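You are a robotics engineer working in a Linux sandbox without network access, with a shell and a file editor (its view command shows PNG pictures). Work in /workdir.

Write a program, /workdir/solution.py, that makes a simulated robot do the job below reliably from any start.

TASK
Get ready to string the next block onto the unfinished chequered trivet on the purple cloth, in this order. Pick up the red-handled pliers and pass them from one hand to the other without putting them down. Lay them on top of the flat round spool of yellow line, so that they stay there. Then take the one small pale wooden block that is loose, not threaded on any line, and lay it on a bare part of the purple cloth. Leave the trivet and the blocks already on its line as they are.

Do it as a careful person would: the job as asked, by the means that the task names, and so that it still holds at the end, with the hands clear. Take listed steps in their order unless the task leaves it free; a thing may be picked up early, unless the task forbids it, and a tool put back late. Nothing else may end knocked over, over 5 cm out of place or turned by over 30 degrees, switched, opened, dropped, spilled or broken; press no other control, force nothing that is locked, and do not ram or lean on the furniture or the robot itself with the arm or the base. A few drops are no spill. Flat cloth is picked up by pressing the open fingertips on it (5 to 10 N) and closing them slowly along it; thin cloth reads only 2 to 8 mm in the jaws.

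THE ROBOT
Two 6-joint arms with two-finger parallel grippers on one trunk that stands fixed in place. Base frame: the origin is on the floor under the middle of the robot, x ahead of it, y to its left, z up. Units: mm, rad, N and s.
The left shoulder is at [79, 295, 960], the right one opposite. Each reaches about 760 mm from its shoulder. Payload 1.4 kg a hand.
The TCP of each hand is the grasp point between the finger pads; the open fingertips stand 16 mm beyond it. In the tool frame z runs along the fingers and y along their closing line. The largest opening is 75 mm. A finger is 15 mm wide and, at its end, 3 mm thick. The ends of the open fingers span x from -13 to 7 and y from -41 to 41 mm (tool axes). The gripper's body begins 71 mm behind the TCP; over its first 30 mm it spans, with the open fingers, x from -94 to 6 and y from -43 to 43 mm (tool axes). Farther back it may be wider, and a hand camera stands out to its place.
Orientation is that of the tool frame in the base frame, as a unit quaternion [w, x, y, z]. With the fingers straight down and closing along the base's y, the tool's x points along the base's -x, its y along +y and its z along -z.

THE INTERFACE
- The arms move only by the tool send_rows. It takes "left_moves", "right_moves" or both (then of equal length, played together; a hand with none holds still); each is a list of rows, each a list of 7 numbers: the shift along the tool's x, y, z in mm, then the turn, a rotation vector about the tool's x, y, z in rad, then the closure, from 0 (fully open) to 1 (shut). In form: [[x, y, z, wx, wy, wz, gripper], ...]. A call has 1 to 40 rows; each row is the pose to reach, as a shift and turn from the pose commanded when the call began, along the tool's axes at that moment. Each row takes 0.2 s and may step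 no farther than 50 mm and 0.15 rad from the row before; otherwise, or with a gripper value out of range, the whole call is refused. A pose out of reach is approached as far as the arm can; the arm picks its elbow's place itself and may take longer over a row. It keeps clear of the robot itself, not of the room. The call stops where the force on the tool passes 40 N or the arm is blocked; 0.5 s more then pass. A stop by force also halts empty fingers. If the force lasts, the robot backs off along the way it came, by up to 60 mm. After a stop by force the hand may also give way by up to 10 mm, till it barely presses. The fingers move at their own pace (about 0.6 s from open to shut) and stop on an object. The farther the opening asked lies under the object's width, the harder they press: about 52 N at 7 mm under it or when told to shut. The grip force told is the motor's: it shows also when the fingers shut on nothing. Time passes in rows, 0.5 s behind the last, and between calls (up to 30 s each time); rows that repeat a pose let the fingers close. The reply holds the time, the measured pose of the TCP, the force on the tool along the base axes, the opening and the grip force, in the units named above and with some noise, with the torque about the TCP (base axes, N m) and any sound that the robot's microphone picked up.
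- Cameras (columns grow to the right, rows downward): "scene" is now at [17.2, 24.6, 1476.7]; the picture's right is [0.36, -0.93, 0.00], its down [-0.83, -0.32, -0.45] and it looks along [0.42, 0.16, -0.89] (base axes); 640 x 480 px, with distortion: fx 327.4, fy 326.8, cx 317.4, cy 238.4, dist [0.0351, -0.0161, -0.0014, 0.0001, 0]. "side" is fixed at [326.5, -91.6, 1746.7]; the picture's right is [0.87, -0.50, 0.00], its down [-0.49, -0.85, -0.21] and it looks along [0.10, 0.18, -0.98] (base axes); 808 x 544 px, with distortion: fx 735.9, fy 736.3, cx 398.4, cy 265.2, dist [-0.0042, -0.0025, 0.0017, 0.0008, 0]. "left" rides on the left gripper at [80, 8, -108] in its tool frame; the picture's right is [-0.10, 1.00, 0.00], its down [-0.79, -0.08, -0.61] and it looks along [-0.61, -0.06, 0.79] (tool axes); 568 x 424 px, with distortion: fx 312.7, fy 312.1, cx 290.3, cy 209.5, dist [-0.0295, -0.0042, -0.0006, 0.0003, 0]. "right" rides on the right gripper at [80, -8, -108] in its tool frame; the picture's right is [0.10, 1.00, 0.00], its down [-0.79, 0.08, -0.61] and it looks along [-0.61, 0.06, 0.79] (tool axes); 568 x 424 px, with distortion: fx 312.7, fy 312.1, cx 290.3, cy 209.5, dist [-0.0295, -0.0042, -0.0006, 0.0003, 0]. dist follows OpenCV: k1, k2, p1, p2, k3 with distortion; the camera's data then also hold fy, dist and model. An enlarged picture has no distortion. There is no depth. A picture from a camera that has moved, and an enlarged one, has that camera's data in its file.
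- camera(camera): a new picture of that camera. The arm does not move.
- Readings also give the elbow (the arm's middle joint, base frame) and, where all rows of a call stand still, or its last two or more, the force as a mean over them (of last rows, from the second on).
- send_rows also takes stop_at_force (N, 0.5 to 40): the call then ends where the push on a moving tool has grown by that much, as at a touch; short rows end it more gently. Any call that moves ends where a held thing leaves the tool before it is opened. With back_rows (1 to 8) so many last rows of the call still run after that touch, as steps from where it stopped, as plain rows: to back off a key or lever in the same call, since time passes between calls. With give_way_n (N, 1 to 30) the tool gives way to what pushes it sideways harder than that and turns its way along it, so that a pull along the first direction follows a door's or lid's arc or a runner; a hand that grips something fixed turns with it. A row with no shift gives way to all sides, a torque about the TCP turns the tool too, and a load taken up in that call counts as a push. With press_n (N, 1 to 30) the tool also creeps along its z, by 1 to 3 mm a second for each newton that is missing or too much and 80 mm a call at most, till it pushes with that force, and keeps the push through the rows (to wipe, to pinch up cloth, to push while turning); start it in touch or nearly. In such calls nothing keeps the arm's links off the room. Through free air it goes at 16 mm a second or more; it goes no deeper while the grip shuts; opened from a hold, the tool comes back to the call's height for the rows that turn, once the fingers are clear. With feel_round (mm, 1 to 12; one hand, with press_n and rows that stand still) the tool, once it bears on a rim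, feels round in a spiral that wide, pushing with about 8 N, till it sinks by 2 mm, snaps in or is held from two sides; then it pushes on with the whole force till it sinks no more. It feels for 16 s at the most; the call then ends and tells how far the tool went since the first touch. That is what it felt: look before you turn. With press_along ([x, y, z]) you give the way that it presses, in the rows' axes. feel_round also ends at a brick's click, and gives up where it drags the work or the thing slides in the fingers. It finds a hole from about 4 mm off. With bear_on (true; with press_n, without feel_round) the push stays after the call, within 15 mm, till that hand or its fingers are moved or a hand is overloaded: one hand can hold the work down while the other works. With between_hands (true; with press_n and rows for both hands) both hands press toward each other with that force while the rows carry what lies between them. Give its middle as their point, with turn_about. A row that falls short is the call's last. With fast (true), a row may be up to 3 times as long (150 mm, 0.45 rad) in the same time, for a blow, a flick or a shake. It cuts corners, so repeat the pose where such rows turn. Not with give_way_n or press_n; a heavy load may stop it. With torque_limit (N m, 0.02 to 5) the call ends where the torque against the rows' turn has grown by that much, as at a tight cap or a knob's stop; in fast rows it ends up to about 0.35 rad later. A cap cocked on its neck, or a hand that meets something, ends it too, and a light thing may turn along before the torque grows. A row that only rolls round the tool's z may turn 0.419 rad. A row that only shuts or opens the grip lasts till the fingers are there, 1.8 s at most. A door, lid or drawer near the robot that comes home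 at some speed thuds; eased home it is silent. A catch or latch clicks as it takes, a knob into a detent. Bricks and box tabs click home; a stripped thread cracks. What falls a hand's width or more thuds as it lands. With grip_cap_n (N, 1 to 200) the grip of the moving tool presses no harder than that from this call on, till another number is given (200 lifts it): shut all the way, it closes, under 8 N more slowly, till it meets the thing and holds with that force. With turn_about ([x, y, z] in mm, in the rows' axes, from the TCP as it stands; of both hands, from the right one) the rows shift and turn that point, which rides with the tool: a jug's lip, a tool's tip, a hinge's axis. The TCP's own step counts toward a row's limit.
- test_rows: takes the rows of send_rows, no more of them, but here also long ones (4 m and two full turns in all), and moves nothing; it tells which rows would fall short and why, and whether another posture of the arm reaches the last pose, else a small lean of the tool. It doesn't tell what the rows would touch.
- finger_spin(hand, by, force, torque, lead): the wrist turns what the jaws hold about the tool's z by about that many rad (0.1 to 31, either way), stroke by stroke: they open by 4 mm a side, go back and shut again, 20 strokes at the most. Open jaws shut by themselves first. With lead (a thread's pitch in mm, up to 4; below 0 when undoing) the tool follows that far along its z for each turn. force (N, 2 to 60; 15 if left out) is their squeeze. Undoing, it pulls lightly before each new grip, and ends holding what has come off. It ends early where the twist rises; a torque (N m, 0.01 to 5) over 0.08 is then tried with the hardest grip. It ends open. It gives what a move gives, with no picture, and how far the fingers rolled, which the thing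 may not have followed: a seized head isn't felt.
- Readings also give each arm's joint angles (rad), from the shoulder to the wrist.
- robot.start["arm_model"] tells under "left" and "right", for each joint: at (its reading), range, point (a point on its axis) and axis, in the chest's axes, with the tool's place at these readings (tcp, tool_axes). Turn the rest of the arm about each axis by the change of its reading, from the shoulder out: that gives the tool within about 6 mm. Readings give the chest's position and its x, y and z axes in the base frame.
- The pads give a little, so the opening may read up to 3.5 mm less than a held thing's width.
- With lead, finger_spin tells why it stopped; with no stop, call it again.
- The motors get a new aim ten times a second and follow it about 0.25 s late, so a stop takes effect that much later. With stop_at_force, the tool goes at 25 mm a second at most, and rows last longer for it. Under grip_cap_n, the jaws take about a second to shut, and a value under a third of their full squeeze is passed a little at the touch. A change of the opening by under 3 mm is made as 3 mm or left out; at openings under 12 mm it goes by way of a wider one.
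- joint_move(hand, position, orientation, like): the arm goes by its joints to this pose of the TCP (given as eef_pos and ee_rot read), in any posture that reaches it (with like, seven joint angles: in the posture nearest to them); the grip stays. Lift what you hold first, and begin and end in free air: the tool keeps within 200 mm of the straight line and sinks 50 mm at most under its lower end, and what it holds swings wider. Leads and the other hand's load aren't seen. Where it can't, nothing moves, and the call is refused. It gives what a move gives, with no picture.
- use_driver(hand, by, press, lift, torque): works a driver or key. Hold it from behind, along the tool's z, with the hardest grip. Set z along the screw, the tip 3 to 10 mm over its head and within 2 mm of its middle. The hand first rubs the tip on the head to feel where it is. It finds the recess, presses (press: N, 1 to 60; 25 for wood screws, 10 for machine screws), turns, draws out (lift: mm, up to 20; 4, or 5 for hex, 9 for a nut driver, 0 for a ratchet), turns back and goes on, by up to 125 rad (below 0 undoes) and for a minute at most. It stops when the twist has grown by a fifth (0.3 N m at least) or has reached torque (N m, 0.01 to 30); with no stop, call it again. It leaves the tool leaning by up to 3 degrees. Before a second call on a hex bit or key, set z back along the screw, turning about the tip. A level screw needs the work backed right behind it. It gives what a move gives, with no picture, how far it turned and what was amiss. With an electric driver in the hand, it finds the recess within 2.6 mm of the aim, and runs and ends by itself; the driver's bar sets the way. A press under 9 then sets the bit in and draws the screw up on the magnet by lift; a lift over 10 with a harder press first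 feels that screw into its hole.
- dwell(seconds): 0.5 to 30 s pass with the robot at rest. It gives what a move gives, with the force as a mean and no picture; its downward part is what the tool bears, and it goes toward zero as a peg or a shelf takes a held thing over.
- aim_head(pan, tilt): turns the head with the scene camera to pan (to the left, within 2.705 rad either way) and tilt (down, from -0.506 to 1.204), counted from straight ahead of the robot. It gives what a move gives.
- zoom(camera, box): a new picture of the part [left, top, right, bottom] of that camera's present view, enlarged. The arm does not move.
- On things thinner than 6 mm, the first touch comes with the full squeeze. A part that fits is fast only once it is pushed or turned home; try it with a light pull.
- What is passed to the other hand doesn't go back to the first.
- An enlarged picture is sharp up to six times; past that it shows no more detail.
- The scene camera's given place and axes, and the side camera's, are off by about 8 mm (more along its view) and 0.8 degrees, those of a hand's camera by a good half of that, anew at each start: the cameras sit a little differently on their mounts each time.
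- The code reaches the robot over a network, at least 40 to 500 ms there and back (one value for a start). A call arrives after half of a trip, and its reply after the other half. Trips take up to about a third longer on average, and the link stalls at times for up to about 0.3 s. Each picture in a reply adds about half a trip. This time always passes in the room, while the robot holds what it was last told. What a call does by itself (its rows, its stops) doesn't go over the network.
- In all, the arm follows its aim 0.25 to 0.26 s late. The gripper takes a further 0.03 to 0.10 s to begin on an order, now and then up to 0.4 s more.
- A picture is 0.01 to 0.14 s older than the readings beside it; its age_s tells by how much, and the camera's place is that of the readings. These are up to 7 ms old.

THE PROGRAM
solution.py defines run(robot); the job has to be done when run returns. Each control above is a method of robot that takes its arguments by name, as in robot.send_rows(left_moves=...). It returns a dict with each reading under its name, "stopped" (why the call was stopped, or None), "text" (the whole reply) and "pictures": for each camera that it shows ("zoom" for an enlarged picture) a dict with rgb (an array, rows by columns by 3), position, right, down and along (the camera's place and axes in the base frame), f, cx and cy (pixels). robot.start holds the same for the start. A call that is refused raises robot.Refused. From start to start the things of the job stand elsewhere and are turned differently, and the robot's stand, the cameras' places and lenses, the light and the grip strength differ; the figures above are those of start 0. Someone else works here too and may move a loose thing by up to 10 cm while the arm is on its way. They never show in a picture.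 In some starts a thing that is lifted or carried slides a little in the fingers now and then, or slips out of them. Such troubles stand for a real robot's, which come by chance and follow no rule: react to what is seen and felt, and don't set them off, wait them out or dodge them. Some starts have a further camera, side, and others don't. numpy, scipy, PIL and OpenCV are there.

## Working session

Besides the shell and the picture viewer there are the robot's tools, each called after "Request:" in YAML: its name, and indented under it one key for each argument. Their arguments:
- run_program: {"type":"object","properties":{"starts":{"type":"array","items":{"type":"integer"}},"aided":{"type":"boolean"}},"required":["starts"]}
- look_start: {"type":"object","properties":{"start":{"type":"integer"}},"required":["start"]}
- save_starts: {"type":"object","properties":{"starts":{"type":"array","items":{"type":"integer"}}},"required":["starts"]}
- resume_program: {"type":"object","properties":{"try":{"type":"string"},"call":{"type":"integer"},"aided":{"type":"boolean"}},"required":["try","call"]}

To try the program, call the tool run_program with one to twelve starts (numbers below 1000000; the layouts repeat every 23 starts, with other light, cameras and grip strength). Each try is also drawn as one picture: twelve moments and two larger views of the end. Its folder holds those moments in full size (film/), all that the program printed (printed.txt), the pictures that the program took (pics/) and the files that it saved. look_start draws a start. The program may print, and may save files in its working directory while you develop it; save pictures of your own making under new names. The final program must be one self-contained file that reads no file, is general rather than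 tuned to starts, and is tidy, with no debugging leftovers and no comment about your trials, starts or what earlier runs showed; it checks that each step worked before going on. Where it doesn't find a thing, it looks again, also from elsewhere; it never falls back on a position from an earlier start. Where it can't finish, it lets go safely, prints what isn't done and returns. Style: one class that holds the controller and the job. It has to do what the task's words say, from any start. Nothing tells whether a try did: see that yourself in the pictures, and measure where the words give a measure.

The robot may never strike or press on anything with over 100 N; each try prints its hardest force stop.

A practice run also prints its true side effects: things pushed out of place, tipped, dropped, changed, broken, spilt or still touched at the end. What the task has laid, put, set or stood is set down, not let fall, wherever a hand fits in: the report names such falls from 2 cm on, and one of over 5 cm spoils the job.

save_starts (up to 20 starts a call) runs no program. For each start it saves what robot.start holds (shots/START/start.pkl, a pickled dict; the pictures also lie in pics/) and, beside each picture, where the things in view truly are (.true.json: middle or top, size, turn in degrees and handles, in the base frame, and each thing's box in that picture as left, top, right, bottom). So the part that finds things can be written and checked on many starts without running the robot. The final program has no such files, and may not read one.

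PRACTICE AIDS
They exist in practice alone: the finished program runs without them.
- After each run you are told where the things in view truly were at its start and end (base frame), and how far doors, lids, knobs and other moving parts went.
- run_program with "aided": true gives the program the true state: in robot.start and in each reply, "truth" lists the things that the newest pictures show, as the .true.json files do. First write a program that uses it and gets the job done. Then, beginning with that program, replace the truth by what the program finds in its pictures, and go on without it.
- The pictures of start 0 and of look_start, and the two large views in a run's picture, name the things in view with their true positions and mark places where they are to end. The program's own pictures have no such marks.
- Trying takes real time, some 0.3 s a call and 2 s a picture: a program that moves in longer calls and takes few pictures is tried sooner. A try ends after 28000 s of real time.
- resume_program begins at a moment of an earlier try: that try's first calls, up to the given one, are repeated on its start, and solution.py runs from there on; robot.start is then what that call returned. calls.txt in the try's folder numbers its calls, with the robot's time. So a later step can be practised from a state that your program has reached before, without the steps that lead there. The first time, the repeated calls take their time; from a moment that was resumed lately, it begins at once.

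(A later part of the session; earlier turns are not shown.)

```bash
cd /workdir; cat dev/parts/a_geom.py
```

```text
"""Pass the pliers from hand to hand, lay them on the spool, then lay the loose block on the cloth.

Lengths are in mm and angles in rad.  A pose is a pair (position, axes); the geometric helpers
take whole arrays of poses, so that many candidates can be judged at once.
"""
import cv2
import numpy as np
from scipy.spatial.transform import Rotation

UP = np.array([0.0, 0.0, 1.0])
SIDE = {"left": 1, "right": -1}
OTHER = {"left": "right", "right": "left"}

# The robot.
UPPER_ARM, FOREARM, WRIST, HAND, TCP_OFFSET, ELBOW_BEND = 264.0, 252.2, 74.0, 166.3, 44.0, 0.2402
JOINT_LOW = np.array([-2.583, -1.536, 0.035, -1.536, 0.035, -2.059])
JOINT_HIGH = np.array([3.019, 2.059, 3.054, 1.536, 3.107, 2.059])
JOINT_PLAY = np.array([4, 12, 8, 4, 4, 5]) * 1e-3          # what friction holds each joint back by
JOINT_STIFFNESS = np.array([80, 80, 80, 12, 12, 12]) * 1e3   # N mm a rad
PLATE = np.array([[-70.0, -432.0, 830.0], [170.0, 432.0, 895.0]])   # the arms' mounting plate
FULL_OPENING = 75.0
PADS = np.array([-1.0, 0.0, 9.0])                           # where the pads meet a low thing (tool frame)
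HOVER = 70.0                                                # how far off a hand stops to look before it comes down
STAND_OFF = 100.0                                           # the same, before it takes something from the other hand
PRESS = 7.0                                                 # how far the soft arm is sent beyond a touch
EASE = 1.0                                                  # how far it then eases off, so that opening drags nothing
WELL_LAID = 25.0                                            # how far off the spool's middle the pliers may balance
TRIES = 6
PARKING = {"left": (np.array([130.0, 530, 960]), 1.27), "right": (np.array([290.0, -360, 960]), -0.25)}
SURVEY_SPOTS = np.array([[330, 400, 760.0], [620, 300, 760], [400, 0, 760], [680, -80, 760]])

# The things.
TABLE = 760.0
WEAVE = np.array([17.0, 14.87])                             # pitch of the table mat's tiles
BLOCK = np.array([25.0, 13.0, 8.0])
SPOOL_RADIUS, SPOOL_HEIGHT = 55.5, 22.0
HANDLE = np.array([[-82, 20.3, 6.7], [-60, 21, 6.65], [-40, 20.85, 6.7], [-25, 19.7, 6.8], [-12, 18.2, 7.05],
                   [-3, 16.8, 7.4], [4, 15.5, 8.2], [9, 14.7, 8.7], [13.5, 14, 8.3]])   # along it: place, offset, radius
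HEAD = np.array([[40, 11.4, 0], [69.5, 12.5, 0], [87.5, 6.7, 0]])    # one side of the pliers' steel head
PLIERS_HALF_HEIGHT = 8.0
TURNED_OVER = np.zeros(3), np.diag([1.0, -1, -1])
CLUTTER_HEIGHT = 33.0
MAT_HUE = 11.0
MAP_ORIGIN, MAP_CELL, MAP_SHAPE = np.array([100.0, -600.0]), 1.5, (900, 600)


def unit(vectors):
    return vectors / np.maximum(np.linalg.norm(vectors, axis=-1, keepdims=True), 1e-9)


def dot(a, b):
    return np.sum(a * b, axis=-1)


def heading(angle):
    """The level unit vector at this angle from the base's x."""
    return np.stack([np.cos(angle), np.sin(angle), np.zeros_like(angle)], -1)


def turned(vectors):
    """Rotation matrices of rotation vectors."""
    vectors = np.asarray(vectors, float)
    return Rotation.from_rotvec(vectors.reshape(-1, 3)).as_matrix().reshape(vectors.shape + (3,))


def turn_of(axes):
    """Rotation vectors of rotation matrices."""
    return Rotation.from_matrix(axes.reshape(-1, 3, 3)).as_rotvec().reshape(axes.shape[:-1])


def placed(pose, points):
    """Points given in the frame of a pose, in the frame that the pose is given in."""
    return pose[0][..., None, :] + points @ np.swapaxes(pose[1], -1, -2)


def compose(outer, inner):
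    return outer[0] + dot(outer[1], inner[0][..., None, :]), outer[1] @ inner[1]


def inverse(pose):
    axes = np.swapaxes(pose[1], -1, -2)
    return -dot(axes, pose[0][..., None, :]), axes


def pointing_down(yaw, tilt=0.0):
    """Tool axes with level jaws, the camera on the side opposite to yaw and the fingers tilted towards yaw."""
    yaw, tilt = np.broadcast_arrays(np.asarray(yaw, float), np.asarray(tilt, float))
    z = np.sin(tilt)[..., None] * heading(yaw) - np.cos(tilt)[..., None] * UP
    y = heading(yaw + np.pi / 2)
    return np.stack([np.cross(y, z), y, z], -1)


def arm_base(hand):
    return np.array([60.0, 300.0 * SIDE[hand], 960.0])


def forward(hand, q):
    """The tool's pose and the places of shoulder, elbow, wrist and hand joint at these joint angles."""
    side = SIDE[hand]
    out = heading(-side * q[..., 0])

    def link(pitch):
        return np.sin(pitch)[..., None] * out + np.cos(pitch)[..., None] * UP

    pitch = q[..., 1] + q[..., 2] + q[..., 3]
    shoulder = arm_base(hand) + 20 * out
    elbow = shoulder + UPPER_ARM * link(q[..., 1])
    wrist = elbow + FOREARM * link(q[..., 1] + q[..., 2] - ELBOW_BEND)
    knuckle = wrist + WRIST * link(pitch)
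    swing, roll = side * (q[..., 4:5] - np.pi / 2), -side * q[..., 5:6]
    z = np.cos(swing) * link(pitch) + np.sin(swing) * np.cross(UP, out)
    unrolled = link(pitch + np.pi / 2)
    x = np.cos(roll) * unrolled + np.sin(roll) * np.cross(z, unrolled)
    pose = knuckle + HAND * z + TCP_OFFSET * x, np.stack([x, np.cross(z, x), z], -1)
    return pose, (shoulder, elbow, wrist, knuckle)


def solve_arm(hand, pose):
    """Joint angles for a tool pose, and the room left to the arm's limits in mm (below 0: out of reach)."""
    side = SIDE[hand]
    x, z = pose[1][..., 0], pose[1][..., 2]
    knuckle = pose[0] - TCP_OFFSET * x - HAND * z - arm_base(hand)
    azimuth = np.arctan2(knuckle[..., 1], knuckle[..., 0])
    out = heading(azimuth)
    swing = np.arcsin(np.clip(dot(z, np.cross(UP, out)), -1, 1))
    pitch = np.arctan2(dot(z, out), z[..., 2]) % (2 * np.pi)
    ahead, above = dot(knuckle, out) - 20 - WRIST * np.sin(pitch), knuckle[..., 2] - WRIST * np.cos(pitch)
    span = np.hypot(ahead, above)
    bend = np.arccos(np.clip((span ** 2 - UPPER_ARM ** 2 - FOREARM ** 2) / (2 * UPPER_ARM * FOREARM), -1, 1))
    lean = np.arctan2(ahead, above) - np.arctan2(FOREARM * np.sin(bend), UPPER_ARM + FOREARM * np.cos(bend))
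    unrolled = np.cos(pitch)[..., None] * out - np.sin(pitch)[..., None] * UP
    roll = np.arctan2(dot(x, np.cross(z, unrolled)), dot(x, unrolled))
    elbow = bend + ELBOW_BEND
    q = np.stack([-side * azimuth, lean, elbow, pitch - lean - elbow, np.pi / 2 + side * swing, -side * roll], -1)
    return q, np.minimum(UPPER_ARM + FOREARM - span, joint_room(q))


def joint_room(q):
    """How far the joints are from their ends, as the way of a point 100 mm from the axis."""
    return 100 * np.minimum(q - JOINT_LOW, JOINT_HIGH - q).min(-1)


def sag(hand, q, weight):
    """How far a weight at the TCP (N) deflects each joint."""
    height = forward(hand, q)[0][0][..., 2:]
    nudged = forward(hand, q[..., None, :] + 1e-3 * np.eye(6))[0][0][..., 2]
    return -weight * (nudged - height) / 1e-3 / JOINT_STIFFNESS


def play(hand, q):
    """What friction holds each joint back by; the shoulder's grows as the arm reaches out."""
    shoulder, _, _, knuckle = forward(hand, q)[1]
    return JOINT_PLAY * [1, np.linalg.norm((knuckle - shoulder)[:2]) / 400, 1, 1, 1, 1]


def fingertips(opening):
    return np.array([[x, side * (opening / 2 + 1.5), 16.0] for side in (-1, 1) for x in (-8, 7)])


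def hand_hull(opening):
    """Points that span the gripper behind its fingertips, with its motor and camera (tool frame)."""
    finger = [(8, 17, -20), (9, 33, -55), (9, 33, -68), (-29, 7, -11), (-50, 10, -38), (-91, 10, -52)]
    points = [(x, side * (opening / 2 + y), z) for side in (-1, 1) for x, y, z in finger]
    points += [(x, y, z) for x in (-94, -44, 6) for y in (-43, 0, 43) for z in (-71, -100)]
    points += [(-44 + 34 * np.cos(a), 34 * np.sin(a), z) for a in np.arange(6) * np.pi / 3 for z in (-140, -185)]
    points += [(x, y, z) for y in (-22, 22) for x, z in ((103, -114), (84, -99), (90, -132))]
    return np.array(points + [(30, 0, -112), (57, 0, -112)], float)


def off_segment(points, start, end):
    """Distance of points from a segment."""
    start, along = start[..., None, :], (end - start)[..., None, :]
    share = np.clip(dot(points - start, along) / dot(along, along), 0, 1)
    return np.linalg.norm(points - start - share[..., None] * along, axis=-1)


def off_plate(points):
    """Distance of points from the mounting plate, below 0 inside it."""
    beyond = np.maximum(PLATE[0] - points, points - PLATE[1])
    return np.linalg.norm(np.maximum(beyond, 0), axis=-1) + np.minimum(beyond.max(-1), 0)


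def cells(points):
    """Column and row of the map's cells under these points."""
    return np.rint((points[..., :2] - MAP_ORIGIN) / MAP_CELL).astype(np.int32)


def on_map(layer, points):
    """A map layer's values under these points."""
    cell = cells(points)
    return layer[np.clip(cell[..., 1], 0, MAP_SHAPE[0] - 1), np.clip(cell[..., 0], 0, MAP_SHAPE[1] - 1)]


def level_distance(a, b):
    return np.linalg.norm((a - b)[..., :2], axis=-1)


def within(point, radius):
    """The map's cells near a point."""
    return level_distance(level_grid(MAP_ORIGIN, MAP_CELL, MAP_SHAPE, TABLE), point) < radius


def angle_between(axes, other):
    return np.arccos(np.clip((np.sum(axes * other, axis=(-1, -2)) - 1) / 2, -1, 1))


def short_of(value, wanted):
    return np.maximum(wanted - value, 0)


def grid_of(*values):
    """Every combination of the values, one flat array for each."""
    return [a.ravel() for a in np.meshgrid(*values)]


def cheapest(costs, poses):
    """The least cost and its pose."""
    i = np.argmin(costs)
    return costs[i], (poses[0][i], poses[1][i])


def minimise(cost, start, spread, rounds=12, count=200):
    """Cross-entropy search.  cost takes an array of candidates; gives the best one and its cost."""
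    random = np.random.default_rng(0)
    best = mean = np.asarray(start, float)
    covariance = np.diag(np.square(np.broadcast_to(spread, best.shape)) + 1e-12)
    for _ in range(rounds):
        steps = random.standard_normal((count, len(best))) @ np.linalg.cholesky(covariance).T
        candidates = np.vstack([best, mean + steps])
        costs = cost(candidates)
        elite = candidates[np.argsort(costs)[:count // 8]]
        covariance = 0.25 * covariance + 0.75 * (elite - mean).T @ (elite - mean) / len(elite)
        best, mean = elite[0], elite.mean(0)
    return best, costs.min()


def yaw_of(pose):
    return np.arctan2(pose[1][..., 1, 0], pose[1][..., 0, 0])


def lying(x, y, yaw, height):
    """Level poses."""
    return np.stack(np.broadcast_arrays(x, y, height), -1).astype(float), turned(np.asarray(yaw)[..., None] * UP)


def standing(spot, axes, opening, height):
    """Tool poses with the pads over a spot and the lowest fingertip at a height."""
    position = spot - axes @ PADS
    position[..., 2] = height - (axes[..., 2, :] @ fingertips(opening).T).min(-1)
    return position, axes


def backed_off(pose, distance):
    """A tool pose drawn back, half upward and half along the fingers."""
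    position = pose[0] + np.asarray(distance)[..., None] * unit(UP - pose[1][..., 2])
    return position, np.broadcast_to(pose[1], position.shape + (3,))
```

```bash
cd /workdir; cat dev/parts/b_cam.py dev/parts/c_see.py
```

```text
# ---------------------------------------------------------------------------------------------- pictures

def project(picture, points):
    """Pixel places of points; those behind the camera come out far outside the picture."""
    position, axes = picture["pose"]
    local = (points - position) @ axes
    depth = np.maximum(local[..., 2], 1e-3)
    x, y = local[..., 0] / depth, local[..., 1] / depth
    k1, k2, p1, p2, k3 = picture.get("dist", np.zeros(5))
    r2 = np.minimum(x * x + y * y, 2.0)
    radial = 1 + r2 * (k1 + r2 * (k2 + r2 * k3))
    x, y = (x * radial + 2 * p1 * x * y + p2 * (r2 + 2 * x * x), y * radial + p1 * (r2 + 2 * y * y) + 2 * p2 * x * y)
    pixels = np.stack([picture["cx"] + picture["f"] * x, picture["cy"] + picture.get("fy", picture["f"]) * y], -1)
    return np.clip(pixels, -2e4, 2e4).astype(np.float32)


def sample(picture, layer, points, outside=0.0):
    """Values of a layer of the picture where it shows a 2-D array of points."""
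    return cv2.remap(layer.astype(np.float32, copy=False), project(picture, points), None, cv2.INTER_LINEAR,
                     borderValue=outside)


def level_grid(corner, cell, shape, height):
    rows, columns = np.indices(shape)
    return np.stack([corner[0] + cell * columns, corner[1] + cell * rows, np.full(shape, height)], -1)


def blur(layer, sigma):
    return cv2.GaussianBlur(layer.astype(np.float32), (0, 0), sigma)


def grown(mask, radius):
    """A mask grown (or, below 0, shrunk) by so many cells."""
    disc = cv2.getStructuringElement(cv2.MORPH_ELLIPSE, (2 * abs(radius) + 1,) * 2)
    return (cv2.dilate if radius > 0 else cv2.erode)(mask.astype(np.uint8), disc) > 0


def reddish(rgb):
    """Where a picture has the red-brown of the table mat."""
    r, g, b = np.moveaxis(cv2.blur(rgb.astype(np.float32), (9, 9)), -1, 0)
    return (r > 1.3 * g) & (r > 1.3 * b) & (b < 1.2 * g + 3) & (r > 18)


def offset_pose(pose, offset):
    """A pose shifted by offset[:3] and turned about its own position by offset[3:]."""
    return pose[0] + offset[:3], turned(offset[3:]) @ pose[1]


def weave_offset(picture, reading, mat_yaw, guess):
    """How the hand truly stands against its reading: the offset under which the mat's weave looks regular.

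    The picture's pose is that in the tool frame.  The view is laid onto the table; the phase of the weave's
    two waves must then be the same everywhere, and its drift gives the error in turn and height.
    """
    cell, size, stride = 1.5, 300, 8
    waves = 2 * np.pi * heading(mat_yaw + np.array([0, np.pi / 2])) / WEAVE[:, None]
    mat = grown(reddish(picture["rgb"]), -2)
    brightness = np.log(picture["rgb"].sum(2) + 20.0)
    prior = np.diag(1 / np.array([6.0, 0.035, 0.035, 0.035]) ** 2)
    offset = guess.copy()
    for spacings in ((1,), (1, 3), (2, 6), (2, 6)):
        tool = offset_pose(reading, offset)
        view = dict(picture, pose=compose(tool, picture["pose"]))
        eye, along = view["pose"][0], view["pose"][1][:, 2]
        height = max(eye[2] - TABLE, 1.0)
        centre = eye[:2] + along[:2] * min(0.7 * height / max(-along[2], 1e-3), 150)
        grid = level_grid(centre - cell * size / 2, cell, (size, size), TABLE)
        depth = (grid - eye) @ along
        seen = ((sample(view, mat, grid) > 0.5) & (depth > 5) & (depth ** 2 < 4 * height * view["f"])).astype(float)
        texture = sample(view, brightness, grid)
        texture = (texture - blur(texture * seen, 5) / (blur(seen, 5) + 1e-4)) * seen
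        texture = np.clip(texture / np.sqrt(blur(texture ** 2, 8) / (blur(seen, 8) + 1e-3) + 1e-5), -3, 3)
        covered = blur(seen, 7)[::stride, ::stride] > 0.6
        rays, levers = grid[::stride, ::stride] - eye, grid[::stride, ::stride] - tool[0]
        moves = [np.broadcast_to(UP, rays.shape)] + [np.cross(axis, levers) for axis in np.eye(3)]
        slides = np.stack([move - rays * move[..., 2:] / rays[..., 2:] for move in moves], -1)
        slopes, drifts = [], []
        for wave in waves:
            phase = grid @ wave
            local = (blur(texture * np.cos(phase), 7) - 1j * blur(texture * np.sin(phase), 7))[::stride, ::stride]
            local, slope = local * covered, wave @ slides
            for n in spacings:
                for a, b in ((np.s_[n:], np.s_[:-n]), (np.s_[:, n:], np.s_[:, :-n])):
                    drift = local[a] * local[b].conj()
                    clear = np.abs(drift) > 0.003
                    slopes.append((slope[a] - slope[b])[clear])
                    drifts.append(drift[clear])
        slopes, drifts = np.concatenate(slopes), np.concatenate(drifts)
        if len(drifts) < 50:
            return guess
        strength, drifts = np.abs(drifts) / np.abs(drifts).mean(), np.angle(drifts)
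        weights, scatter = strength, 0.5
        for _ in range(6):
            weighted = slopes.T * weights / (4 * scatter) ** 2
            step = np.linalg.solve(weighted @ slopes + prior, weighted @ drifts + prior @ (guess - offset)[2:])
            misses = drifts - slopes @ step
            scatter = max(0.05, 1.5 * np.median(np.abs(misses)))
            weights = strength / (1 + (misses / (1.5 * scatter)) ** 2)
        offset[2:] += step
    return offset


def ramp(value, low, high):
    return np.clip((value - low) / (high - low), 0, 1)


def tints(rgb):
    """Hue in degrees, saturation and chroma."""
    r, g, b = np.moveaxis(blur(rgb, 0.9), -1, 0)
    top = np.maximum(r, np.maximum(g, b))
    chroma = top - np.minimum(r, np.minimum(g, b))
    return np.degrees(np.arctan2(np.sqrt(3) * (g - b), 2 * r - g - b)), chroma / (top + 6), chroma


def hue_of_mat(rgb, default):
    hue, saturation, chroma = tints(rgb)
    mat = reddish(rgb) & (saturation > 0.4) & (chroma > 20)
    return float(np.median(hue[mat])) if mat.mean() > 0.08 else default


def colour_layers(rgb, mat_hue):
    """For each stuff that matters, how much each pixel looks like it (0 to 1); hues count from the mat's."""
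    hue, saturation, chroma = tints(rgb)
    hue, lit = hue - mat_hue, ramp(chroma, 5, 14)
    cloth = ramp(hue, -20, -30) * ramp(hue, -85, -70) * ramp(saturation, 0.25, 0.4) * lit
    return {"handle": ramp(hue, -3, -6) * ramp(hue, -24, -17) * ramp(saturation, 0.35, 0.52) * lit,
            "steel": ramp(saturation, 0.45, 0.25),
            "wood": ramp(hue, 4.5, 9) * ramp(hue, 32, 24) * ramp(saturation, 0.12, 0.25) * lit,
            "line": ramp(hue, 20, 29) * ramp(hue, 70, 55) * ramp(saturation, 0.1, 0.25) * lit,
            "cloth": cloth,
            "not cloth": 1 - cloth,
            "mat": ramp(np.abs(hue), 13, 8) * ramp(saturation, 0.2, 0.35),
            "dull": -np.log(blur(rgb, 0.9).max(2) + 3 * chroma + 5) / 1.2}


def edge(layer, points, outward, radius=0.0, half_height=0.0, along=None):
    """Samples of a thing's outline: which layer it stands out in, and how its rim is rounded and how high.

    The outline runs level unless `along` tells its direction.
    """
    points = np.asarray(points, float)
    outward = np.broadcast_to(unit(np.asarray(outward, float)), points.shape)
    along = np.cross(UP, outward) if along is None else np.broadcast_to(along, points.shape)
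    return layer, points, outward, along, np.broadcast_to(radius, len(points))[:, None], half_height


def straight_edges(layer, corners, spacing, **rim):
    """The outline along level corners that go anticlockwise."""
    points, outward = [], []
    for a, b in zip(corners, corners[1:]):
        count = max(round(np.linalg.norm(b - a) / spacing), 1)
        points += [a + (b - a) * (i + 0.5) / count for i in range(count)]
        outward += [unit(np.cross(b - a, UP))] * count
    return edge(layer, points, np.array(outward), **rim)


def pliers_outline():
    """Pliers with x towards the nose and the origin on the swell of the handles, near their balance point."""
    u = np.arange(-78, 13, 3.0)
    v, radius = (np.interp(u, HANDLE[:, 0], HANDLE[:, i]) for i in (1, 2))
    across = np.linspace(-3, 3, 6)[:, None] * [0, 1, 0]
    parts = []
    for side in (-1, 1):
        middle = np.stack([u, side * v, 0 * u], 1)
        parts += [edge("handle", middle, out * np.cross(UP, np.gradient(middle, axis=0)), radius) for out in (-1, 1)]
        parts += [edge("handle", HANDLE[end] * [1, side, 0] + across, [out, 0, 0], *rim)
                  for end, out, rim in ((0, -1, (2.9, 2.1)), (-1, 1, (2.3, 4.3)))]
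    return parts + [straight_edges("steel", np.vstack([HEAD * [1, -1, 1], HEAD[::-1]]), 3.5, half_height=4.7)]


def block_outlines(layer):
    """The block on its broad and on its narrow side, from where its middle is when it lies flat."""
    corners = np.array([[1, 1, 0], [-1, 1, 0], [-1, -1, 0], [1, -1, 0], [1, 1, 0]])
    return [[straight_edges(layer, corners * [BLOCK[0] / 2 - 1, width / 2 - 1, 0] + (height - BLOCK[2]) / 2 * UP, 1.5,
                            radius=1, half_height=height / 2 - 1)] for width, height in (BLOCK[1:], BLOCK[:0:-1])]


def spool_outline():
    """The ring of line, from the middle of the spool's top."""
    out = heading(np.arange(48) * np.pi / 24)
    return [edge("line", 43 * out - 9 * UP, out, half_height=5.5), edge("line", 33.5 * out - 3 * UP, -out)]


def finger_outline(opening):
    """The fingertips as the hand's camera sees them (tool frame)."""
    inner = [[x, 0, z] for x, z in ((-7, 10), (-14, 2.5), (-19, -5), (-24.5, -13.5), (-30, -22), (-35, -29.5))]
    outer = [[7.2, y, z] for y, z in ((2.6, 7.5), (3.5, 2.5), (4.5, -3.5), (5.6, -9.5), (7, -15.5), (9.9, -22.5))]
    parts = ((inner, [0, -1, 0], [0.6, 0, 0.8]), (outer, [0, 1, 0], [0, -0.2, 1]),
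             ([[7.5, 1.5, 10.8]] * 4, [0.8, 0, 0.6], [0, 1, 0]))
    return [edge("dull", mirror * np.add(points, [0, opening / 2, 0]), mirror * outward, along=mirror * along)
            for mirror in np.array([[1, -1, 1], [1, 1, 1]]) for points, outward, along in parts]


def across_outline(picture, outline, poses, steps):
    """For each pose: the outline's points, their outward directions, and their layers' values so many mm outward."""
    found, top, back = [], poses[1][:, None, :, 2], np.swapaxes(poses[1], 1, 2)
    for layer, points, outward, along, radius, half_height in outline:
        points = placed(poses, points)
        normal = unit(np.cross(along @ back, points - picture["pose"][0]))
        outward = np.where(dot(normal, outward @ back)[..., None] < 0, -normal, normal)
        points = points + radius * outward + half_height * np.tanh(20 * dot(outward, top))[..., None] * top
        values = [sample(picture, picture["layers"][layer], points + step * outward, np.nan) for step in steps]
        found.append((points, outward, np.stack(values, -1)))
    return [np.concatenate(parts, 1) for parts in zip(*found)]


def outline_match(picture, outline, poses, margin):
    """For each pose and point, how much more the stuff shows just inside the outline than outside; NaN if hidden."""
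    return across_outline(picture, outline, poses, (-margin, margin))[2] @ [1, -1]


def edge_misses(picture, outline, pose, reach):
    """The outline's points, outward directions, how far outward the picture's edge lies, and how clear it is."""
    points, outward, values = (a[0] for a in across_outline(picture, outline, (pose[0][None], pose[1][None]),
                                                            np.linspace(-reach, reach, 15)))
    values = np.where(np.isfinite(values.sum(1, keepdims=True)), values, 0)
    inside, outside = values[:, :2].mean(1), values[:, -2:].mean(1)
    share = (values.mean(1) - outside) / np.maximum(inside - outside, 0.1)
    return points, outward, reach * (2 * np.clip(share, 0, 1) - 1), ramp(inside - outside, 0.25, 0.7)


def fit_outline(picture, outline, guess, spread, margin=3.0, unseen=0.0):
    """Fits an outline to a picture near a guessed pose: a coarse search, then least squares on the edges.

    spread holds how far the guess may be off: shifts along and turns about the thing's own axes; unseen is what
    a point out of view counts for.  Gives the pose, how well the part of the outline that is in view matches
    (0 to 1), and the share that is in view.
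    """
    def poses(steps):
        return compose(guess, ((steps * spread)[..., :3], turned((steps * spread)[..., 3:])))

    def cost(steps):
        match = np.nan_to_num(outline_match(picture, outline, poses(steps), margin), nan=unseen)
        return 0.01 * dot(steps, steps) - match.mean(1)

    best = minimise(cost, np.zeros(6), 1.0, rounds=8)[0]
    for reach in margin * np.array([1.5, 1.5, 1.2, 1, 0.8, 0.8]):
        position, axes = poses(best)
        points, outward, misses, clear = edge_misses(picture, outline, (position, axes), reach)
        slopes = np.hstack([outward @ guess[1], np.cross(points - position, outward) @ guess[1]]) * spread
        slopes = np.hstack([slopes, np.ones((len(slopes), 1))])     # blur may swell or shrink the whole outline
        step = np.zeros(7)
        for _ in range(4):
            weighted = slopes.T * clear / (1 + ((misses - slopes @ step) / (0.25 * reach)) ** 2)
            step = np.linalg.solve(weighted @ slopes + np.eye(7), weighted @ misses - np.append(best, 0))
        best = best + step[:6]
    match = outline_match(picture, outline, poses(best[None]), 2.0)[0]
    seen = np.isfinite(match)
    return poses(best), match[seen].sum() / max(seen.sum(), 1), seen.mean()


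def find_outline(picture, outline, anchors, height, where):
    """Finds a lying thing anywhere that the map layer `where` allows; gives what fit_outline gives.

    anchors are points of the thing that show its first layer: they are tried on the spots where that stands out.
    """
    grid = level_grid(MAP_ORIGIN, MAP_CELL, MAP_SHAPE, height)
    layer = np.nan_to_num(sample(picture, picture["layers"][outline[0][0]], grid))
    shown = (blur(layer, 3 / MAP_CELL) - blur(layer, 14 / MAP_CELL)) * where
    spots = []
    while len(spots) < 40 and shown.max() > 0.15:
        row, column = np.unravel_index(shown.argmax(), MAP_SHAPE)
        spots.append(grid[row, column])
        cv2.circle(shown, (int(column), int(row)), round(9 / MAP_CELL), 0, -1)
    if not spots:
        return None, 0.0, 0.0
    spot, anchor, yaw = grid_of(range(len(spots)), range(len(anchors)), np.radians(np.arange(0, 360, 10)))
    axes = turned(yaw[:, None] * UP)
    positions = np.array(spots)[spot] - dot(axes, np.array(anchors, float)[anchor, None])
    coarse = [(layer, *(values[::2] for values in rim), half_height) for layer, *rim, half_height in outline]
    scores = np.nan_to_num(outline_match(picture, coarse, (positions, axes), 4.0)).mean(1)
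    fits = []
    for _ in range(3):
        i = scores.argmax()
        if scores[i] > -1:
            fits.append(fit_outline(picture, outline, (positions[i], axes[i]), [6, 6, 0, 0, 0, 0.17]))
        scores[np.linalg.norm(positions - positions[i], axis=1) < 15] = -1
    return max(fits, key=merit)


def merit(fit):
    return fit[1] * np.sqrt(fit[2])


def prism(sections, half_height):
    """Points that span a thing of these half widths along its x; the first and the last are its ends."""
    points = [(x, side * y, z) for x, y in sections for side in (-1, 1) for z in (-half_height, half_height)]
    return np.array([(sections[0][0], 0, 0)] + points + [(sections[-1][0], 0, 0)], float)


# For each thing: its outlines, the height of its origin, where its colour shows, what spans it,
# the least match that counts as seeing it, and how much of it must be in view to judge.
OUTLINES = {"pliers": [pliers_outline()], "spool": [spool_outline()],
            "block": block_outlines("wood") + block_outlines("not cloth")}
ORIGIN_HEIGHT = {"pliers": PLIERS_HALF_HEIGHT, "spool": SPOOL_HEIGHT, "block": BLOCK[2] / 2}
ANCHORS = {"pliers": [(0, 16, 0), (0, -16, 0), (-35, 20, 0), (-35, -20, 0)], "spool": [(38, 0, 0)], "block": [(0, 0, 0)]}
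HULLS = {"pliers": prism([(-85, 27), (-35, 28), (10, 24), (55, 13), (87, 7)], PLIERS_HALF_HEIGHT),
         "spool": SPOOL_RADIUS * heading(np.arange(24) * np.pi / 12),
         "block": prism([(-BLOCK[0] / 2, BLOCK[1] / 2), (BLOCK[0] / 2, BLOCK[1] / 2)], BLOCK[2] / 2)}
LEAST_MATCH = {"pliers": 0.45, "spool": 0.33, "block": 0.64}
LEAST_SHARE = {"pliers": 0.25, "spool": 0.2, "block": 0.5}
WEIGHTS = {"pliers": 2.5, "block": 0.0}
SLANTS = {"pliers": 0.1, "block": 0.2}
BALANCE = {"pliers": np.array([8.0, 0, 0]), "block": np.zeros(3)}


def span_of(held):
    """Points that span what a hand holds, in the tool frame."""
    return placed(held[1], HULLS[held[0]]) if held else np.zeros((0, 3))


def pieces_of(held):
    """What a hand holds, as convex pieces in the tool frame."""
    if held[0] != "pliers":
        return [span_of(held)]
    knots = [[(u, side * (v + y), z) for y, z in ((-r, 0), (r, 0), (0, -r), (0, r))] for side in (-1, 1) for u, v, r in HANDLE]
    pieces = [a + b for a, b in zip(knots, knots[1:]) if a[0][0] < b[0][0]]
    return [placed(held[1], np.array(piece)) for piece in pieces + [prism([(15, 19), (87, 9)], 5)]]


def find_thing(picture, name, where, support=TABLE):
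    """The pose of a thing that lies on something of this height, or None."""
    fit = max((find_outline(picture, outline, ANCHORS[name], support + ORIGIN_HEIGHT[name], where)
               for outline in OUTLINES[name]), key=merit)
    return fit[0] if merit(fit) > LEAST_MATCH[name] else None


def fit_held_pliers(picture, guess, spread, pivot):
    """Fits of pliers that are in the air, the best first.

    Where the guess matches badly, they are also tried nearer and farther, slid, and swung about a pivot.
    """
    outline, unseen = OUTLINES["pliers"][0], 0.65
    fits = [fit_outline(picture, outline, guess, spread, unseen=unseen)]
    if fits[0][1] < 0.95:
        sight = unit(guess[0] - picture["pose"][0])
        guesses = [(guess[0] + depth * sight, guess[1]) for depth in (-16, 16)]
        for slide, swing in zip(*grid_of([-22, 0, 22], [-0.3, 0, 0.3])):
            axes = turned([0, swing, 0])
            guesses.append(compose(guess, (pivot - axes @ (pivot + [slide, 0, 0]), axes)))
        fits += [fit_outline(picture, outline, other, [12, spread[1], 12, 0.1, 0.15, 0.1], unseen=unseen)
                 for other in guesses]
    return sorted(fits, key=lambda fit: (unseen - fit[1]) * fit[2] - 0.025 * (fit is fits[0]))


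def pads_on(pose):
    """Where the pads are in the frame of a thing whose pose in the tool frame is given."""
    return placed(inverse(pose), PADS[None])[0]


def share_in_view(picture, name, pose):
    return np.isfinite(outline_match(picture, OUTLINES[name][0], (pose[0][None], pose[1][None]), 2.0)).mean()


def shows_colour(picture, name, pose):
    """Whether a thing's colour shows inside its outline, however unclear its edges are."""
    inside = across_outline(picture, OUTLINES[name][0], (pose[0][None], pose[1][None]), [-3.0])[2]
    return np.nansum(inside) > {"pliers": 0.7, "spool": 0.18, "block": 0.35}[name] * np.isfinite(inside).sum()


def track_thing(picture, name, expected, leeway):
    """The pose of a thing that lies about where expected, or None."""
    spread = [leeway, leeway, 0, 0, 0, {"pliers": 0.1, "spool": 0, "block": 0.2}[name]]
    pose, match, share = max((fit_outline(picture, outline, expected, spread) for outline in OUTLINES[name]), key=merit)
    return pose if match > 0.5 and share > 0.5 * LEAST_SHARE[name] else None


def track_cloth(picture, bare, expected):
    """Where a picture shows the expected spot of the cloth, by laying the map's bare cloth over it; or None."""
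    reach, search = 60, 24
    grid = level_grid(expected[0][:2] - MAP_CELL * (reach + search), MAP_CELL, (2 * (reach + search) + 1,) * 2,
                      expected[0][2])
    purple = sample(picture, picture["layers"]["cloth"], grid, np.nan)[search:-search, search:-search]
    scores = cv2.matchTemplate(on_map(bare, grid).astype(np.float32), np.nan_to_num(2 * purple - 1), cv2.TM_CCORR)
    if scores.max() < max(0.35 * np.nansum(purple), 300):
        return None
    row, column = np.unravel_index(scores.argmax(), scores.shape)
    return expected[0] - MAP_CELL * np.array([column - search, row - search, 0]), expected[1]


def covered(shape, pieces):
    """A mask of the convex hulls of these sets of pixels."""
    mask = np.zeros(shape, np.uint8)
    for pixels in pieces:
        cv2.fillConvexPoly(mask, cv2.convexHull(pixels.astype(np.int32)), 1)
    return mask > 0


def footprint(name, pose):
    return covered(MAP_SHAPE, [cells(placed(pose, HULLS[name]))])


def hidden(picture, pieces):
    """A picture whose layers are unknown behind these convex pieces."""
    mask = grown(covered(picture["rgb"].shape[:2], [project(picture, piece) for piece in pieces]), 3)
    return dict(picture, layers={name: np.where(mask, np.float32(np.nan), layer)
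                                 for name, layer in picture["layers"].items()})


def gripper_pieces(opening):
    """What a hand's camera sees of its own gripper, as convex pieces in the tool frame."""
    tip = [(-8, 0, 16), (7, 0, 16), (7, 3, 16), (-8, 3, 16)]
    waist = [(-36, 0, -20), (8, 0, -20), (8, 16, -20), (-36, 10, -20)]
    root = [(-50, 0, -38), (-91, 0, -52), (-91, 10, -52), (9, 0, -55), (9, 34, -50), (9, 34, -70)]
    pieces = [(np.array(piece) + [0, opening / 2, 0]) * [1, side, 1]
              for side in (-1, 1) for piece in (tip + waist, waist + root)]
    return pieces + [np.array([(x, y, z) for x in (-94, 8) for y in (-55, 55) for z in (-56, -85)])]


def plan_view(pictures):
    """Pictures from one place, joined into one that looks straight down and lies on the map's cells."""
    grid = level_grid(MAP_ORIGIN, MAP_CELL, MAP_SHAPE, TABLE)
    rgb = np.zeros(MAP_SHAPE + (3,), np.float32)
    for picture in pictures:
        colours = sample(picture, picture["rgb"], grid, (np.nan,) * 3)
        rgb = np.where(np.isfinite(colours), colours, rgb)
    eye = pictures[0]["pose"][0]
    cx, cy = (eye[:2] - MAP_ORIGIN) / MAP_CELL
    return {"rgb": rgb, "pose": (eye, np.diag([1.0, 1, -1])), "f": (eye[2] - TABLE) / MAP_CELL, "cx": cx, "cy": cy}


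def weave_yaw(plan, mat):
    """The direction of the mat's longer pitch, from the two peaks in the spectrum of a plan view."""
    size = 1024
    brightness = np.log(plan["rgb"].sum(2) + 20)
    texture = np.clip(brightness - blur(brightness, 5), -0.3, 0.3) * blur(grown(mat, -8), 4)
    power = blur(np.abs(np.fft.fftshift(np.fft.fft2(texture, (size, size)))) ** 2, 1.5)
    yaws = np.radians(np.arange(0, 180, 0.2))
    peaks = size / 2 + heading(yaws + [[0], [np.pi / 2]]) * size * MAP_CELL / WEAVE[:, None, None]
    strength = cv2.remap(power, *np.moveaxis(peaks[..., :2], -1, 0).astype(np.float32), cv2.INTER_LINEAR)
    return yaws[strength.prod(0).argmax()]


def largest(mask):
    """The largest connected part of a mask."""
    _, labels, stats, _ = cv2.connectedComponentsWithStats(mask.astype(np.uint8), connectivity=4)
    return labels == 1 + stats[1:, cv2.CC_STAT_AREA].argmax() if len(stats) > 1 else mask


def filled(mask, convex=False):
    """A mask with its holes filled, or with each part's convex hull filled."""
    contours = cv2.findContours(mask.astype(np.uint8), cv2.RETR_EXTERNAL, cv2.CHAIN_APPROX_SIMPLE)[0]
    contours = [cv2.convexHull(contour) for contour in contours] if convex else contours
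    return cv2.drawContours(np.zeros(mask.shape, np.uint8), contours, -1, 1, -1) > 0


def distance_from(mask):
    """For each map cell, the distance to the mask in mm."""
    return cv2.distanceTransform((~mask).astype(np.uint8), cv2.DIST_L2, 5) * MAP_CELL
```

```bash
cd /workdir; cat dev/harness.py dev/t13.py dev/show.py dev/sum.py; ls runs | tail -30
```

```text
import sys,pickle,time; sys.path.insert(0,'/workdir/dev')
import job
from job import *
np.set_printoptions(suppress=True,linewidth=200,precision=2)
def brief(x):
    if isinstance(x,tuple) and len(x)==2 and isinstance(x[0],np.ndarray) and np.shape(x[1])==(3,3):
        R=x[1]
        if abs(R[2,2]-1)<1e-6: return '%s@%.0f'%(x[0].round(1),np.degrees(yaw_of(x)))
        return '%s z(%.0f,%.0f) x%s'%(x[0].round(1),np.degrees(np.arctan2(R[1,2],R[0,2])),np.degrees(np.arccos(np.clip(-R[2,2],-1,1))),R[:,0].round(2))
    if isinstance(x,(tuple,list)): return '('+', '.join(brief(y) for y in x)+')'
    if isinstance(x,np.ndarray): return str(x.round(1))
    if isinstance(x,float): return '%.1f'%x
    if callable(x): return x.__name__
    if isinstance(x,dict): return '.'
    return str(x)
NAMES={'pliers':'pliers','spool':'line spool','block':'pale wooden block'}
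class Dev(Job):
    def __init__(s,robot):
        s.f=open('dbg.txt','w'); s.log=[]; s.T={t['name']:t for t in robot.start.get('truth') or []}; s.stack=[]; s.moves=[]; s.maps=[]
        super().__init__(robot)
        for f in ('fit_outline','track_cloth'):
            if not hasattr(job,'_'+f): setattr(job,'_'+f,getattr(job,f))
        def fit(picture,outline,guess,spread,*a,**k):
            r=job._fit_outline(picture,outline,guess,spread,*a,**k); outline[0][0]=='dull' or s.log[-1]['fits'].append((picture['pose'],outline,r,guess)); return r
        job.fit_outline=fit
    def pr(s,*a): print('%6.1f'%s.state['time'],' '*len(s.stack),*a,file=s.f,flush=True)
    def send(s,hand,poses,**o):
        ok=super().send(hand,poses,**o)
        odd=[l for l in s.state['text'].split('\n') if not l.startswith(('left_','right_','time','chest','head','left joints','right joints'))]
        if odd or not ok: s.pr('ODD',ok,s.state['stopped'],odd,s.opening(hand),s.state[hand+'_eef_pos'])
        return ok
    def follow(s,hand,path,pace,learn=True):
        ok=super().follow(hand,path,pace,learn); s.moves.append(dict(hand=hand,path=path,cmd=s.command[hand],q=s.joints(hand),read=s.reading(hand),learn=learn and ok,load=s.held[hand] and s.held[hand][0])); (p,R),_=forward(hand,path[-1]); p1,R1=s.reading(hand)
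        s.pr('move',hand[0],s.pose(hand)[0].round(),'err',(p1-p).round(1),np.degrees(turn_of(R1@R.T)).round(1),'trim',s.trim[hand][:3].round(),'op',s.opening(hand),'' if learn else 'nolearn'); return ok
    def grip(s,hand,*a,**k):
        r=super().grip(hand,*a,**k); s.pr('grip',hand[0],brief(a),s.opening(hand),s.state[hand+'_grip_force']); return r
    def picture(s,camera,box=None):
        reply=s.robot.camera(camera=camera) if box is None else s.robot.zoom(camera=camera,box=box)
        class R:
            camera=zoom=staticmethod(lambda **k:reply)
        rb,s.robot=s.robot,R
        try: p=super().picture(camera,box)
        finally: s.robot=rb
        for t in reply.get('truth') or []: s.T[t['name']]=t
        s.log.append(dict(cam=camera,tag='/'.join(s.stack),pic=dict(p),time=s.state['time'],truth={t['name']:t for t in reply.get('truth') or []},T=dict(s.T),fits=[],held=dict(s.held),places=dict(s.places),hue=dict(s.hue),mount={h:(np.median(s.mount[h] or [np.zeros(3)],0),len(s.mount[h])) for h in SIDE},
            reading={h:s.reading(h) for h in SIDE},joints={h:s.joints(h) for h in SIDE},opening={h:s.opening(h) for h in SIDE},offset={h:s.offset[h].copy() for h in SIDE},mat_yaw=s.mat_yaw))
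        return p
    def fits(s): return ' '.join('%.2f/%.2f'%f[2][1:] for f in s.log[-1]['fits'])
    def look(s,hand):
        p=super().look(hand); o=s.offset[hand]; s.log[-1]['offset'][hand]=o.copy(); return p
    def sight(s,hand,name):
        r=super().sight(hand,name); o=s.offset[hand]; t=s.log[-1]['truth'].get(NAMES.get(name))
        s.pr('sight #%d'%(len(s.log)-1),hand[0],name,brief(s.places[name]),s.fits(),'off',o[:3].round(),np.degrees(o[3:]).round(1),'true %s@%d'%(t['centre'],t['yaw']) if t else ''); return r
    def check_grip(s,hand,p):
        super().check_grip(hand,p)
        if s.held[hand][0]=='pliers': s.pr('held #%d'%(len(s.log)-1),hand[0],s.held[hand][1][0].round(1),'x',s.held[hand][1][1][:,0].round(2),'z',s.held[hand][1][1][:,2].round(2),s.fits())
    def survey(s):
        s.stack.append('survey'); super().survey(); s.stack.pop()
        s.pr('survey #%d'%(len(s.log)-5),{k:brief(v) for k,v in s.places.items()},'yaw %.1f'%np.degrees(s.mat_yaw),s.laid,s.fits())
        s.maps.append({k:np.packbits(getattr(s,k)) for k in('table','bare','trivet','clutter')}|dict(places=dict(s.places),at=len(s.log)-5))
    def save(s):
        for l in s.log: l['pic']['rgb']=cv2.imencode('.png',l['pic']['rgb'])[1]
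        pickle.dump(s.moves,open('moves.pkl','wb')); pickle.dump(s.log,open('log.pkl','wb')); pickle.dump(s.maps,open('maps.pkl','wb'))
def wrap(n,enter,only_false=False):
    def f(s,*a,**k):
        if enter: s.pr('>',n,*[brief(x) for x in a]); s.stack.append(n)
        try: r=getattr(Job,n)(s,*a,**k)
        finally:
            if enter: s.stack.pop()
        if not only_false or not r: s.pr('<' if enter else '=',n,'' if enter else a[0],brief(r),*([s.fits()] if n=='hand_over' else []))
        return r
    f.__name__=n; setattr(Dev,n,f)
for n in 'pass_pliers lay_pliers lay_block pull_block hand_over pick_up put_down let_go'.split(): wrap(n,True)
for n in 'pliers_grasp block_grasp block_pull meeting taking'.split(): wrap(n,False)
for n in 'travel line descend locate'.split(): wrap(n,False,True)
def _laying(s,hand,place,held=None):
    r=Job.laying(s,hand,place,held)
    if not held: s.pr('= laying',hand,brief(r))
    return r
Dev.laying=_laying
def dev_run(robot):
    j=Dev(robot); t=time.process_time()
    try: j.work()
    finally: j.pr('END cpu %.0f'%(time.process_time()-t),j.laid); j.save()
def load(path):
    L=pickle.load(open(path+'/log.pkl','rb'))
    for l in L:
        l['pic']['rgb']=cv2.imdecode(l['pic']['rgb'],1)
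        l['offset']={h:np.r_[0,0,o[3],o[:3]] if len(o)==4 else o for h,o in l['offset'].items()}
    return L
def true_pliers(t):
    yaw=np.radians(t['yaw']); v=heading(yaw+np.pi/2); c=np.array(t['centre'],float)
    return lying(*(c+v*8*np.sign((np.array(t['handles'][0])-c)@v))[:2],yaw,c[2])
def true_block(t): return lying(t['centre'][0],t['centre'][1],np.radians(t['yaw']),t['centre'][2])
def prep(l,frame='base'):
    """a logged hand picture as look() would give it"""
    h=l['cam']; p=dict(l['pic']); pos,ax=compose(inverse(l['reading'][h]),p['pose']); p['pose']=(pos+l['mount'][h][0],ax)
    p['raw']=p['layers']=colour_layers(p['rgb'],hue_of_mat(p['rgb'],l['hue'][h])); p=hidden(p,gripper_pieces(l['opening'][h]))
    if frame=='base': p['pose']=compose(offset_pose(l['reading'][h],l['offset'][h]),p['pose'])
    return p
def draw(p,outline,pose,im=None,s=1,col=(0,255,0)):
    if im is None: im=cv2.resize((255*(p['rgb'][...,::-1]/255.)**.75).astype(np.uint8),None,fx=s,fy=s,interpolation=cv2.INTER_CUBIC)
    poses=(pose[0][None],pose[1][None])
    q=dict(p,layers={o[0]:np.zeros((2,2),np.float32) for o in outline})
    for u in project(p,across_outline(q,outline,poses,[0.])[0])[0]: cv2.circle(im,tuple(int(round(v)) for v in (u+.5)*s-.5),1,col,-1)
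    return im
def sheet(ims,n,path='/workdir/dev/m1.png'):
    h=max(i.shape[0] for i in ims); w=max(i.shape[1] for i in ims); ims=[np.pad(i,((0,h-i.shape[0]),(0,w-i.shape[1]),(0,0))) for i in ims]
    while len(ims)%n: ims.append(ims[0]*0)
    cv2.imwrite(path,np.vstack([np.hstack(ims[i:i+n]) for i in range(0,len(ims),n)]))
RUNS=['008_start7','008_start14','008_start15','009_start8','009_start18','009_start30','009_start3']
ID=(np.zeros(3),np.eye(3))
def planof(L,at):
    plan=plan_view([l['pic'] for l in L[at:at+5]]); plan['layers']=colour_layers(plan['rgb'],hue_of_mat(plan['rgb'],11)); return plan
def offline(run,survey=-1):
    """a Job with the map and the readings of a logged survey"""
    import types
    run='/workdir/runs/'+run.replace('_','_start'); L=load(run); m=pickle.load(open(run+'/maps.pkl','rb'))[survey]; l=L[m['at']]
    st={}
    for h in SIDE:
        p,R=l['reading'][h]; x,y,z,w=Rotation.from_matrix(R).as_quat()
        st.update({h+'_eef_pos':p,h+'_ee_rot':[w,x,y,z],h+'_joint angles':np.insert(l['joints'][h],2,0),h+'_opening':l['opening'][h]})
    j=Job(types.SimpleNamespace(start=st))
    for k in('table','bare','trivet','clutter'): setattr(j,k,np.unpackbits(m[k]).reshape(MAP_SHAPE)>0)
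    j.places=dict(m['places']); j.offset={h:l['offset'][h].copy() for h in SIDE}; j.mat_yaw=l['mat_yaw']; j.L=L; j.at=m['at']; j.eye=l['pic']['pose'][0]
    j.laid['pliers']=bool(j.places['pliers']) and j.places['pliers'][0][2]>780
    j.note('block',j.places['block']); return j
import sys; sys.path.insert(0,'/workdir/dev')
from harness import *
import glob
def setup(run):
    j=offline(run,0); L=j.L
    l=[l for l in L if l['tag'].endswith('hand_over')][0]; g=l['cam']; t=OTHER[g]
    j.held=dict(l['held']); j.places=dict(l['places']); j.offset={h:l['offset'][h].copy() for h in SIDE}; j.note('pliers',None); return j,g,t
if __name__=='__main__':
  for run in sys.argv[1:]:
    j,g,t=setup(run); grip=j.taking(t,pads_on(j.held[g][1])[0])[1]; res=[]
    m=job.minimise
    def spy(*a,**k):
        r=m(*a,**k); res.append(r); return r
    job.minimise=spy; offer=j.meeting(g,t,grip); job.minimise=m
    print(run,'grip',brief(grip),'held',j.held[g][1][0],j.held[g][1][1][:,0])
    for r in res: print('   ',r[0],'%.1f'%r[1])
    pl=j.held[g][1]; far=compose(pl,TURNED_OVER)
    for h,pose in [(g,compose(pl,backed_off(inverse(pl),d))) for d in(0,70)]+[(t,compose(far,backed_off(grip,d))) for d in(0,100)]:
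        q,room=j.solve(h,compose(offer,pose)); print('      ',h[0],q,'room %.0f gap %.0f'%(room,j.clearance(h,q,75,j.held[h])))
"""show.py RUN idx... : logged pictures with their fits; sN: survey N"""
import sys; sys.path.insert(0,'/workdir/dev')
from harness import *
import glob
ims=[]; L=None
for a in sys.argv[1:]:
    if '_' in a: run='/workdir/runs/'+a.replace('_','_start') if 'start' not in a else '/workdir/runs/'+a; L=load(run); continue
    if a[0]=='s':
        m=pickle.load(open(run+'/maps.pkl','rb'))[int(a[1:])]; p=planof(L,m['at']); im=(255*(p['rgb'][...,::-1]/255.)**.75).astype(np.uint8).copy()
        for k,c in (('table',(255,255,0)),('clutter',(255,0,0)),('bare',(0,255,255)),('trivet',(255,255,255))):
            cv2.drawContours(im,cv2.findContours(np.unpackbits(m[k]).reshape(MAP_SHAPE),1,1)[0],-1,c,1)
        for k,v in m['places'].items():
            if v and k in OUTLINES: draw(p,OUTLINES[k][0],v,im)
            elif v: cv2.circle(im,tuple(map(int,cells(v[0]))),3,(0,255,0),-1)
        ims.append(im[190:790,:520]); continue
    l=L[int(a)]; p=dict(l['pic']); im=(255*(p['rgb'][...,::-1]/255.)**.75).astype(np.uint8).copy()
    for pose,o,r,g in l['fits']: draw(dict(p,pose=pose),o,r[0],im,col=(0,255,0) if r[1]>.5 else (255,200,0))
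    cv2.putText(im,a+' '+' '.join('%.2f'%f[2][1] for f in l['fits']),(4,16),0,.5,(255,255,255),1); ims.append(im)
sheet(ims,min(len(ims),3 if len(ims)!=4 else 2))
"""sum.py RUN : what went other than straight in each start"""
import sys,glob,re,collections
for run in sorted(glob.glob('/workdir/runs/'+sys.argv[1]+'_start*')):
    t=open(run+'/dbg.txt').read(); c=collections.Counter()
    for k,p in dict(descendF='= descend .* False',travelF='= travel .* False',lineF='= line .* False',odd='ODD',survey='survey #',pull='> pull_block',pick='> pick_up',put='> put_down',over='> hand_over',lost='sight #[0-9]+ . [a-z]+ None',locateF='= locate').items():
        n=len(re.findall(p,t))
        if n!=dict(survey=3,pick=2,put=2,over=1).get(k,0): c[k]=n
    print(run.split('/')[-1],t.strip().split('\n')[-1].split()[0],dict(c))
007_start0
008_start14
008_start15
008_start7
009_start18
009_start3
009_start30
009_start8
010_start1
011_start1
011_start8
012_start3
012_start5
012_start8
013_start3
013_start5
013_start7
013_start8
014_start10
014_start11
014_start12
014_start4
014_start6
014_start9
015_start12
015_start13
015_start14
015_start15
015_start16
015_start17
```

```bash
cd /workdir; cat dev/brief.sh; dev/brief.sh 015_15 190 | head -70; python dev/show.py 015_15 s0 7 8 s1
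```

```text
#!/bin/bash
# brief.sh RUN [width] : the log without plain moves and repeats
grep -v -E ' move [lr] | grip [lr] |^ *[0-9.]+ +< [a-z_]+ +None|(grasp|taking|pull) (left|right) \(inf' /workdir/runs/${1/_/_start}/dbg.txt | sed -E "s/  +/ /g; s/\[ /[/g; s/\. / /g; s/\.\]/]/g; s/\.0,/,/g; s/np\.//g; s/'//g; s/ x\[[^]]*\]//g; s/( [0-9.-]+\/[0-9.]+){4,}/ ../g; s/\.[0-9] / /g" | awk '{k=$0; sub(/^ *[0-9.]+ /,"",k); if (k!=p1 && k!=p2 && k!=p3) print; p3=p2; p2=p1; p1=k}' | cut -c1-${2:-150}
 0 > pass_pliers
 14 survey #2 {pliers: [597 302 768 ]@-18, spool: [497 -182 782 ]@-90, block: [618 -206 764 ]@96, cloth: [499 -19 762 ]@0} yaw 179 {pliers: False, block: False} ..
 14 = block_grasp right (2.6, [614 -206 777.5] z(-0,24), 47.0)
 14 = pliers_grasp left (2.6, [640 289 777.4] z(-18,30), 55.0)
 14 = taking right (9.5, [-23 0 3.5] z(0,0))
 14 = taking left (14.8, [-28 0 4.6] z(0,35))
 14 > pick_up left pliers pliers_grasp 200
 14 = pliers_grasp left (2.6, [640 289 777.4] z(-18,30), 55.0)
 50 sight #7 l pliers [595 303 768 ]@-19 0.91/0.30 off [0 0 1] [0 -2 -1.6] true [593, 298, 768.0]@-18
 50 = pliers_grasp left (1.9, [637 289 777.4] z(-19,30), 55.0)
 54 sight #8 l pliers None .. off [0 0 2] [0 -2 -1.6] true [510, 344, 768.0]@-66
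 54 = descend left False
 59 < pick_up False
 59 > pass_pliers
 70 survey #9 {pliers: None, spool: [497 -182 782 ]@-120, block: [618 -206 764 ]@94, cloth: [499 -19 762 ]@0} yaw 179 {pliers: False, block: False} ..
 88 = block_grasp right (2.6, [614 -206 777.5] z(-2,24), 47.0)
 88 = pliers_grasp left (0.7, [537 299 776.9] z(88,8), 55.0)
 88 = taking right (9.5, [-23 0 3.5] z(0,0))
 88 = taking left (15.5, [-27 0 4.9] z(0,28))
 88 > pick_up left pliers pliers_grasp 200
 88 = pliers_grasp left (0.7, [537 299 776.9] z(88,8), 55.0)
 111 sight #15 l pliers None .. off [0 0 -1] [-1 -1 -1.4] true [510, 344, 768.0]@-66
 111 < pick_up False
 111 > pass_pliers
 130 survey #16 {pliers: None, spool: [497 -182 782 ]@-120, block: [618 -206 764 ]@95, cloth: [499 -19 762 ]@0} yaw 179 {pliers: False, block: False} ..
 264 = locate pliers False
 266 survey #36 {pliers: None, spool: [497 -181 782 ]@140, block: [618 -206 764 ]@94, cloth: [499 -19 762 ]@0} yaw 179 {pliers: False, block: False} ..
 403 survey #56 {pliers: None, spool: [497 -182 782 ]@-90, block: [618 -206 764 ]@95, cloth: [499 -19 762 ]@0} yaw 179 {pliers: False, block: False} ..
 538 survey #76 {pliers: None, spool: [498 -182 782 ]@-90, block: [618 -206 764 ]@92, cloth: [499 -19 762 ]@0} yaw 179 {pliers: False, block: False} ..
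 568 = block_grasp right (2.4, [614 -206 777.5] z(2,24), 47.0)
 568 = pliers_grasp left (0.7, [536 298 776.9] z(88,8), 55.0)
 568 = taking right (9.6, [-23 0 3.5] z(0,0))
 568 = taking left (15.2, [-28 0 4.6] z(0,35))
 568 > pick_up left pliers pliers_grasp 200
 568 = pliers_grasp left (0.7, [536 298 776.9] z(88,8), 55.0)
 589 sight #84 l pliers None .. off [0 0 -1] [-1 -1 -1.4] true [510, 344, 768.0]@-66
 589 < pick_up False
 589 > let_go
 607 END cpu 271 {pliers: False, block: False}
```

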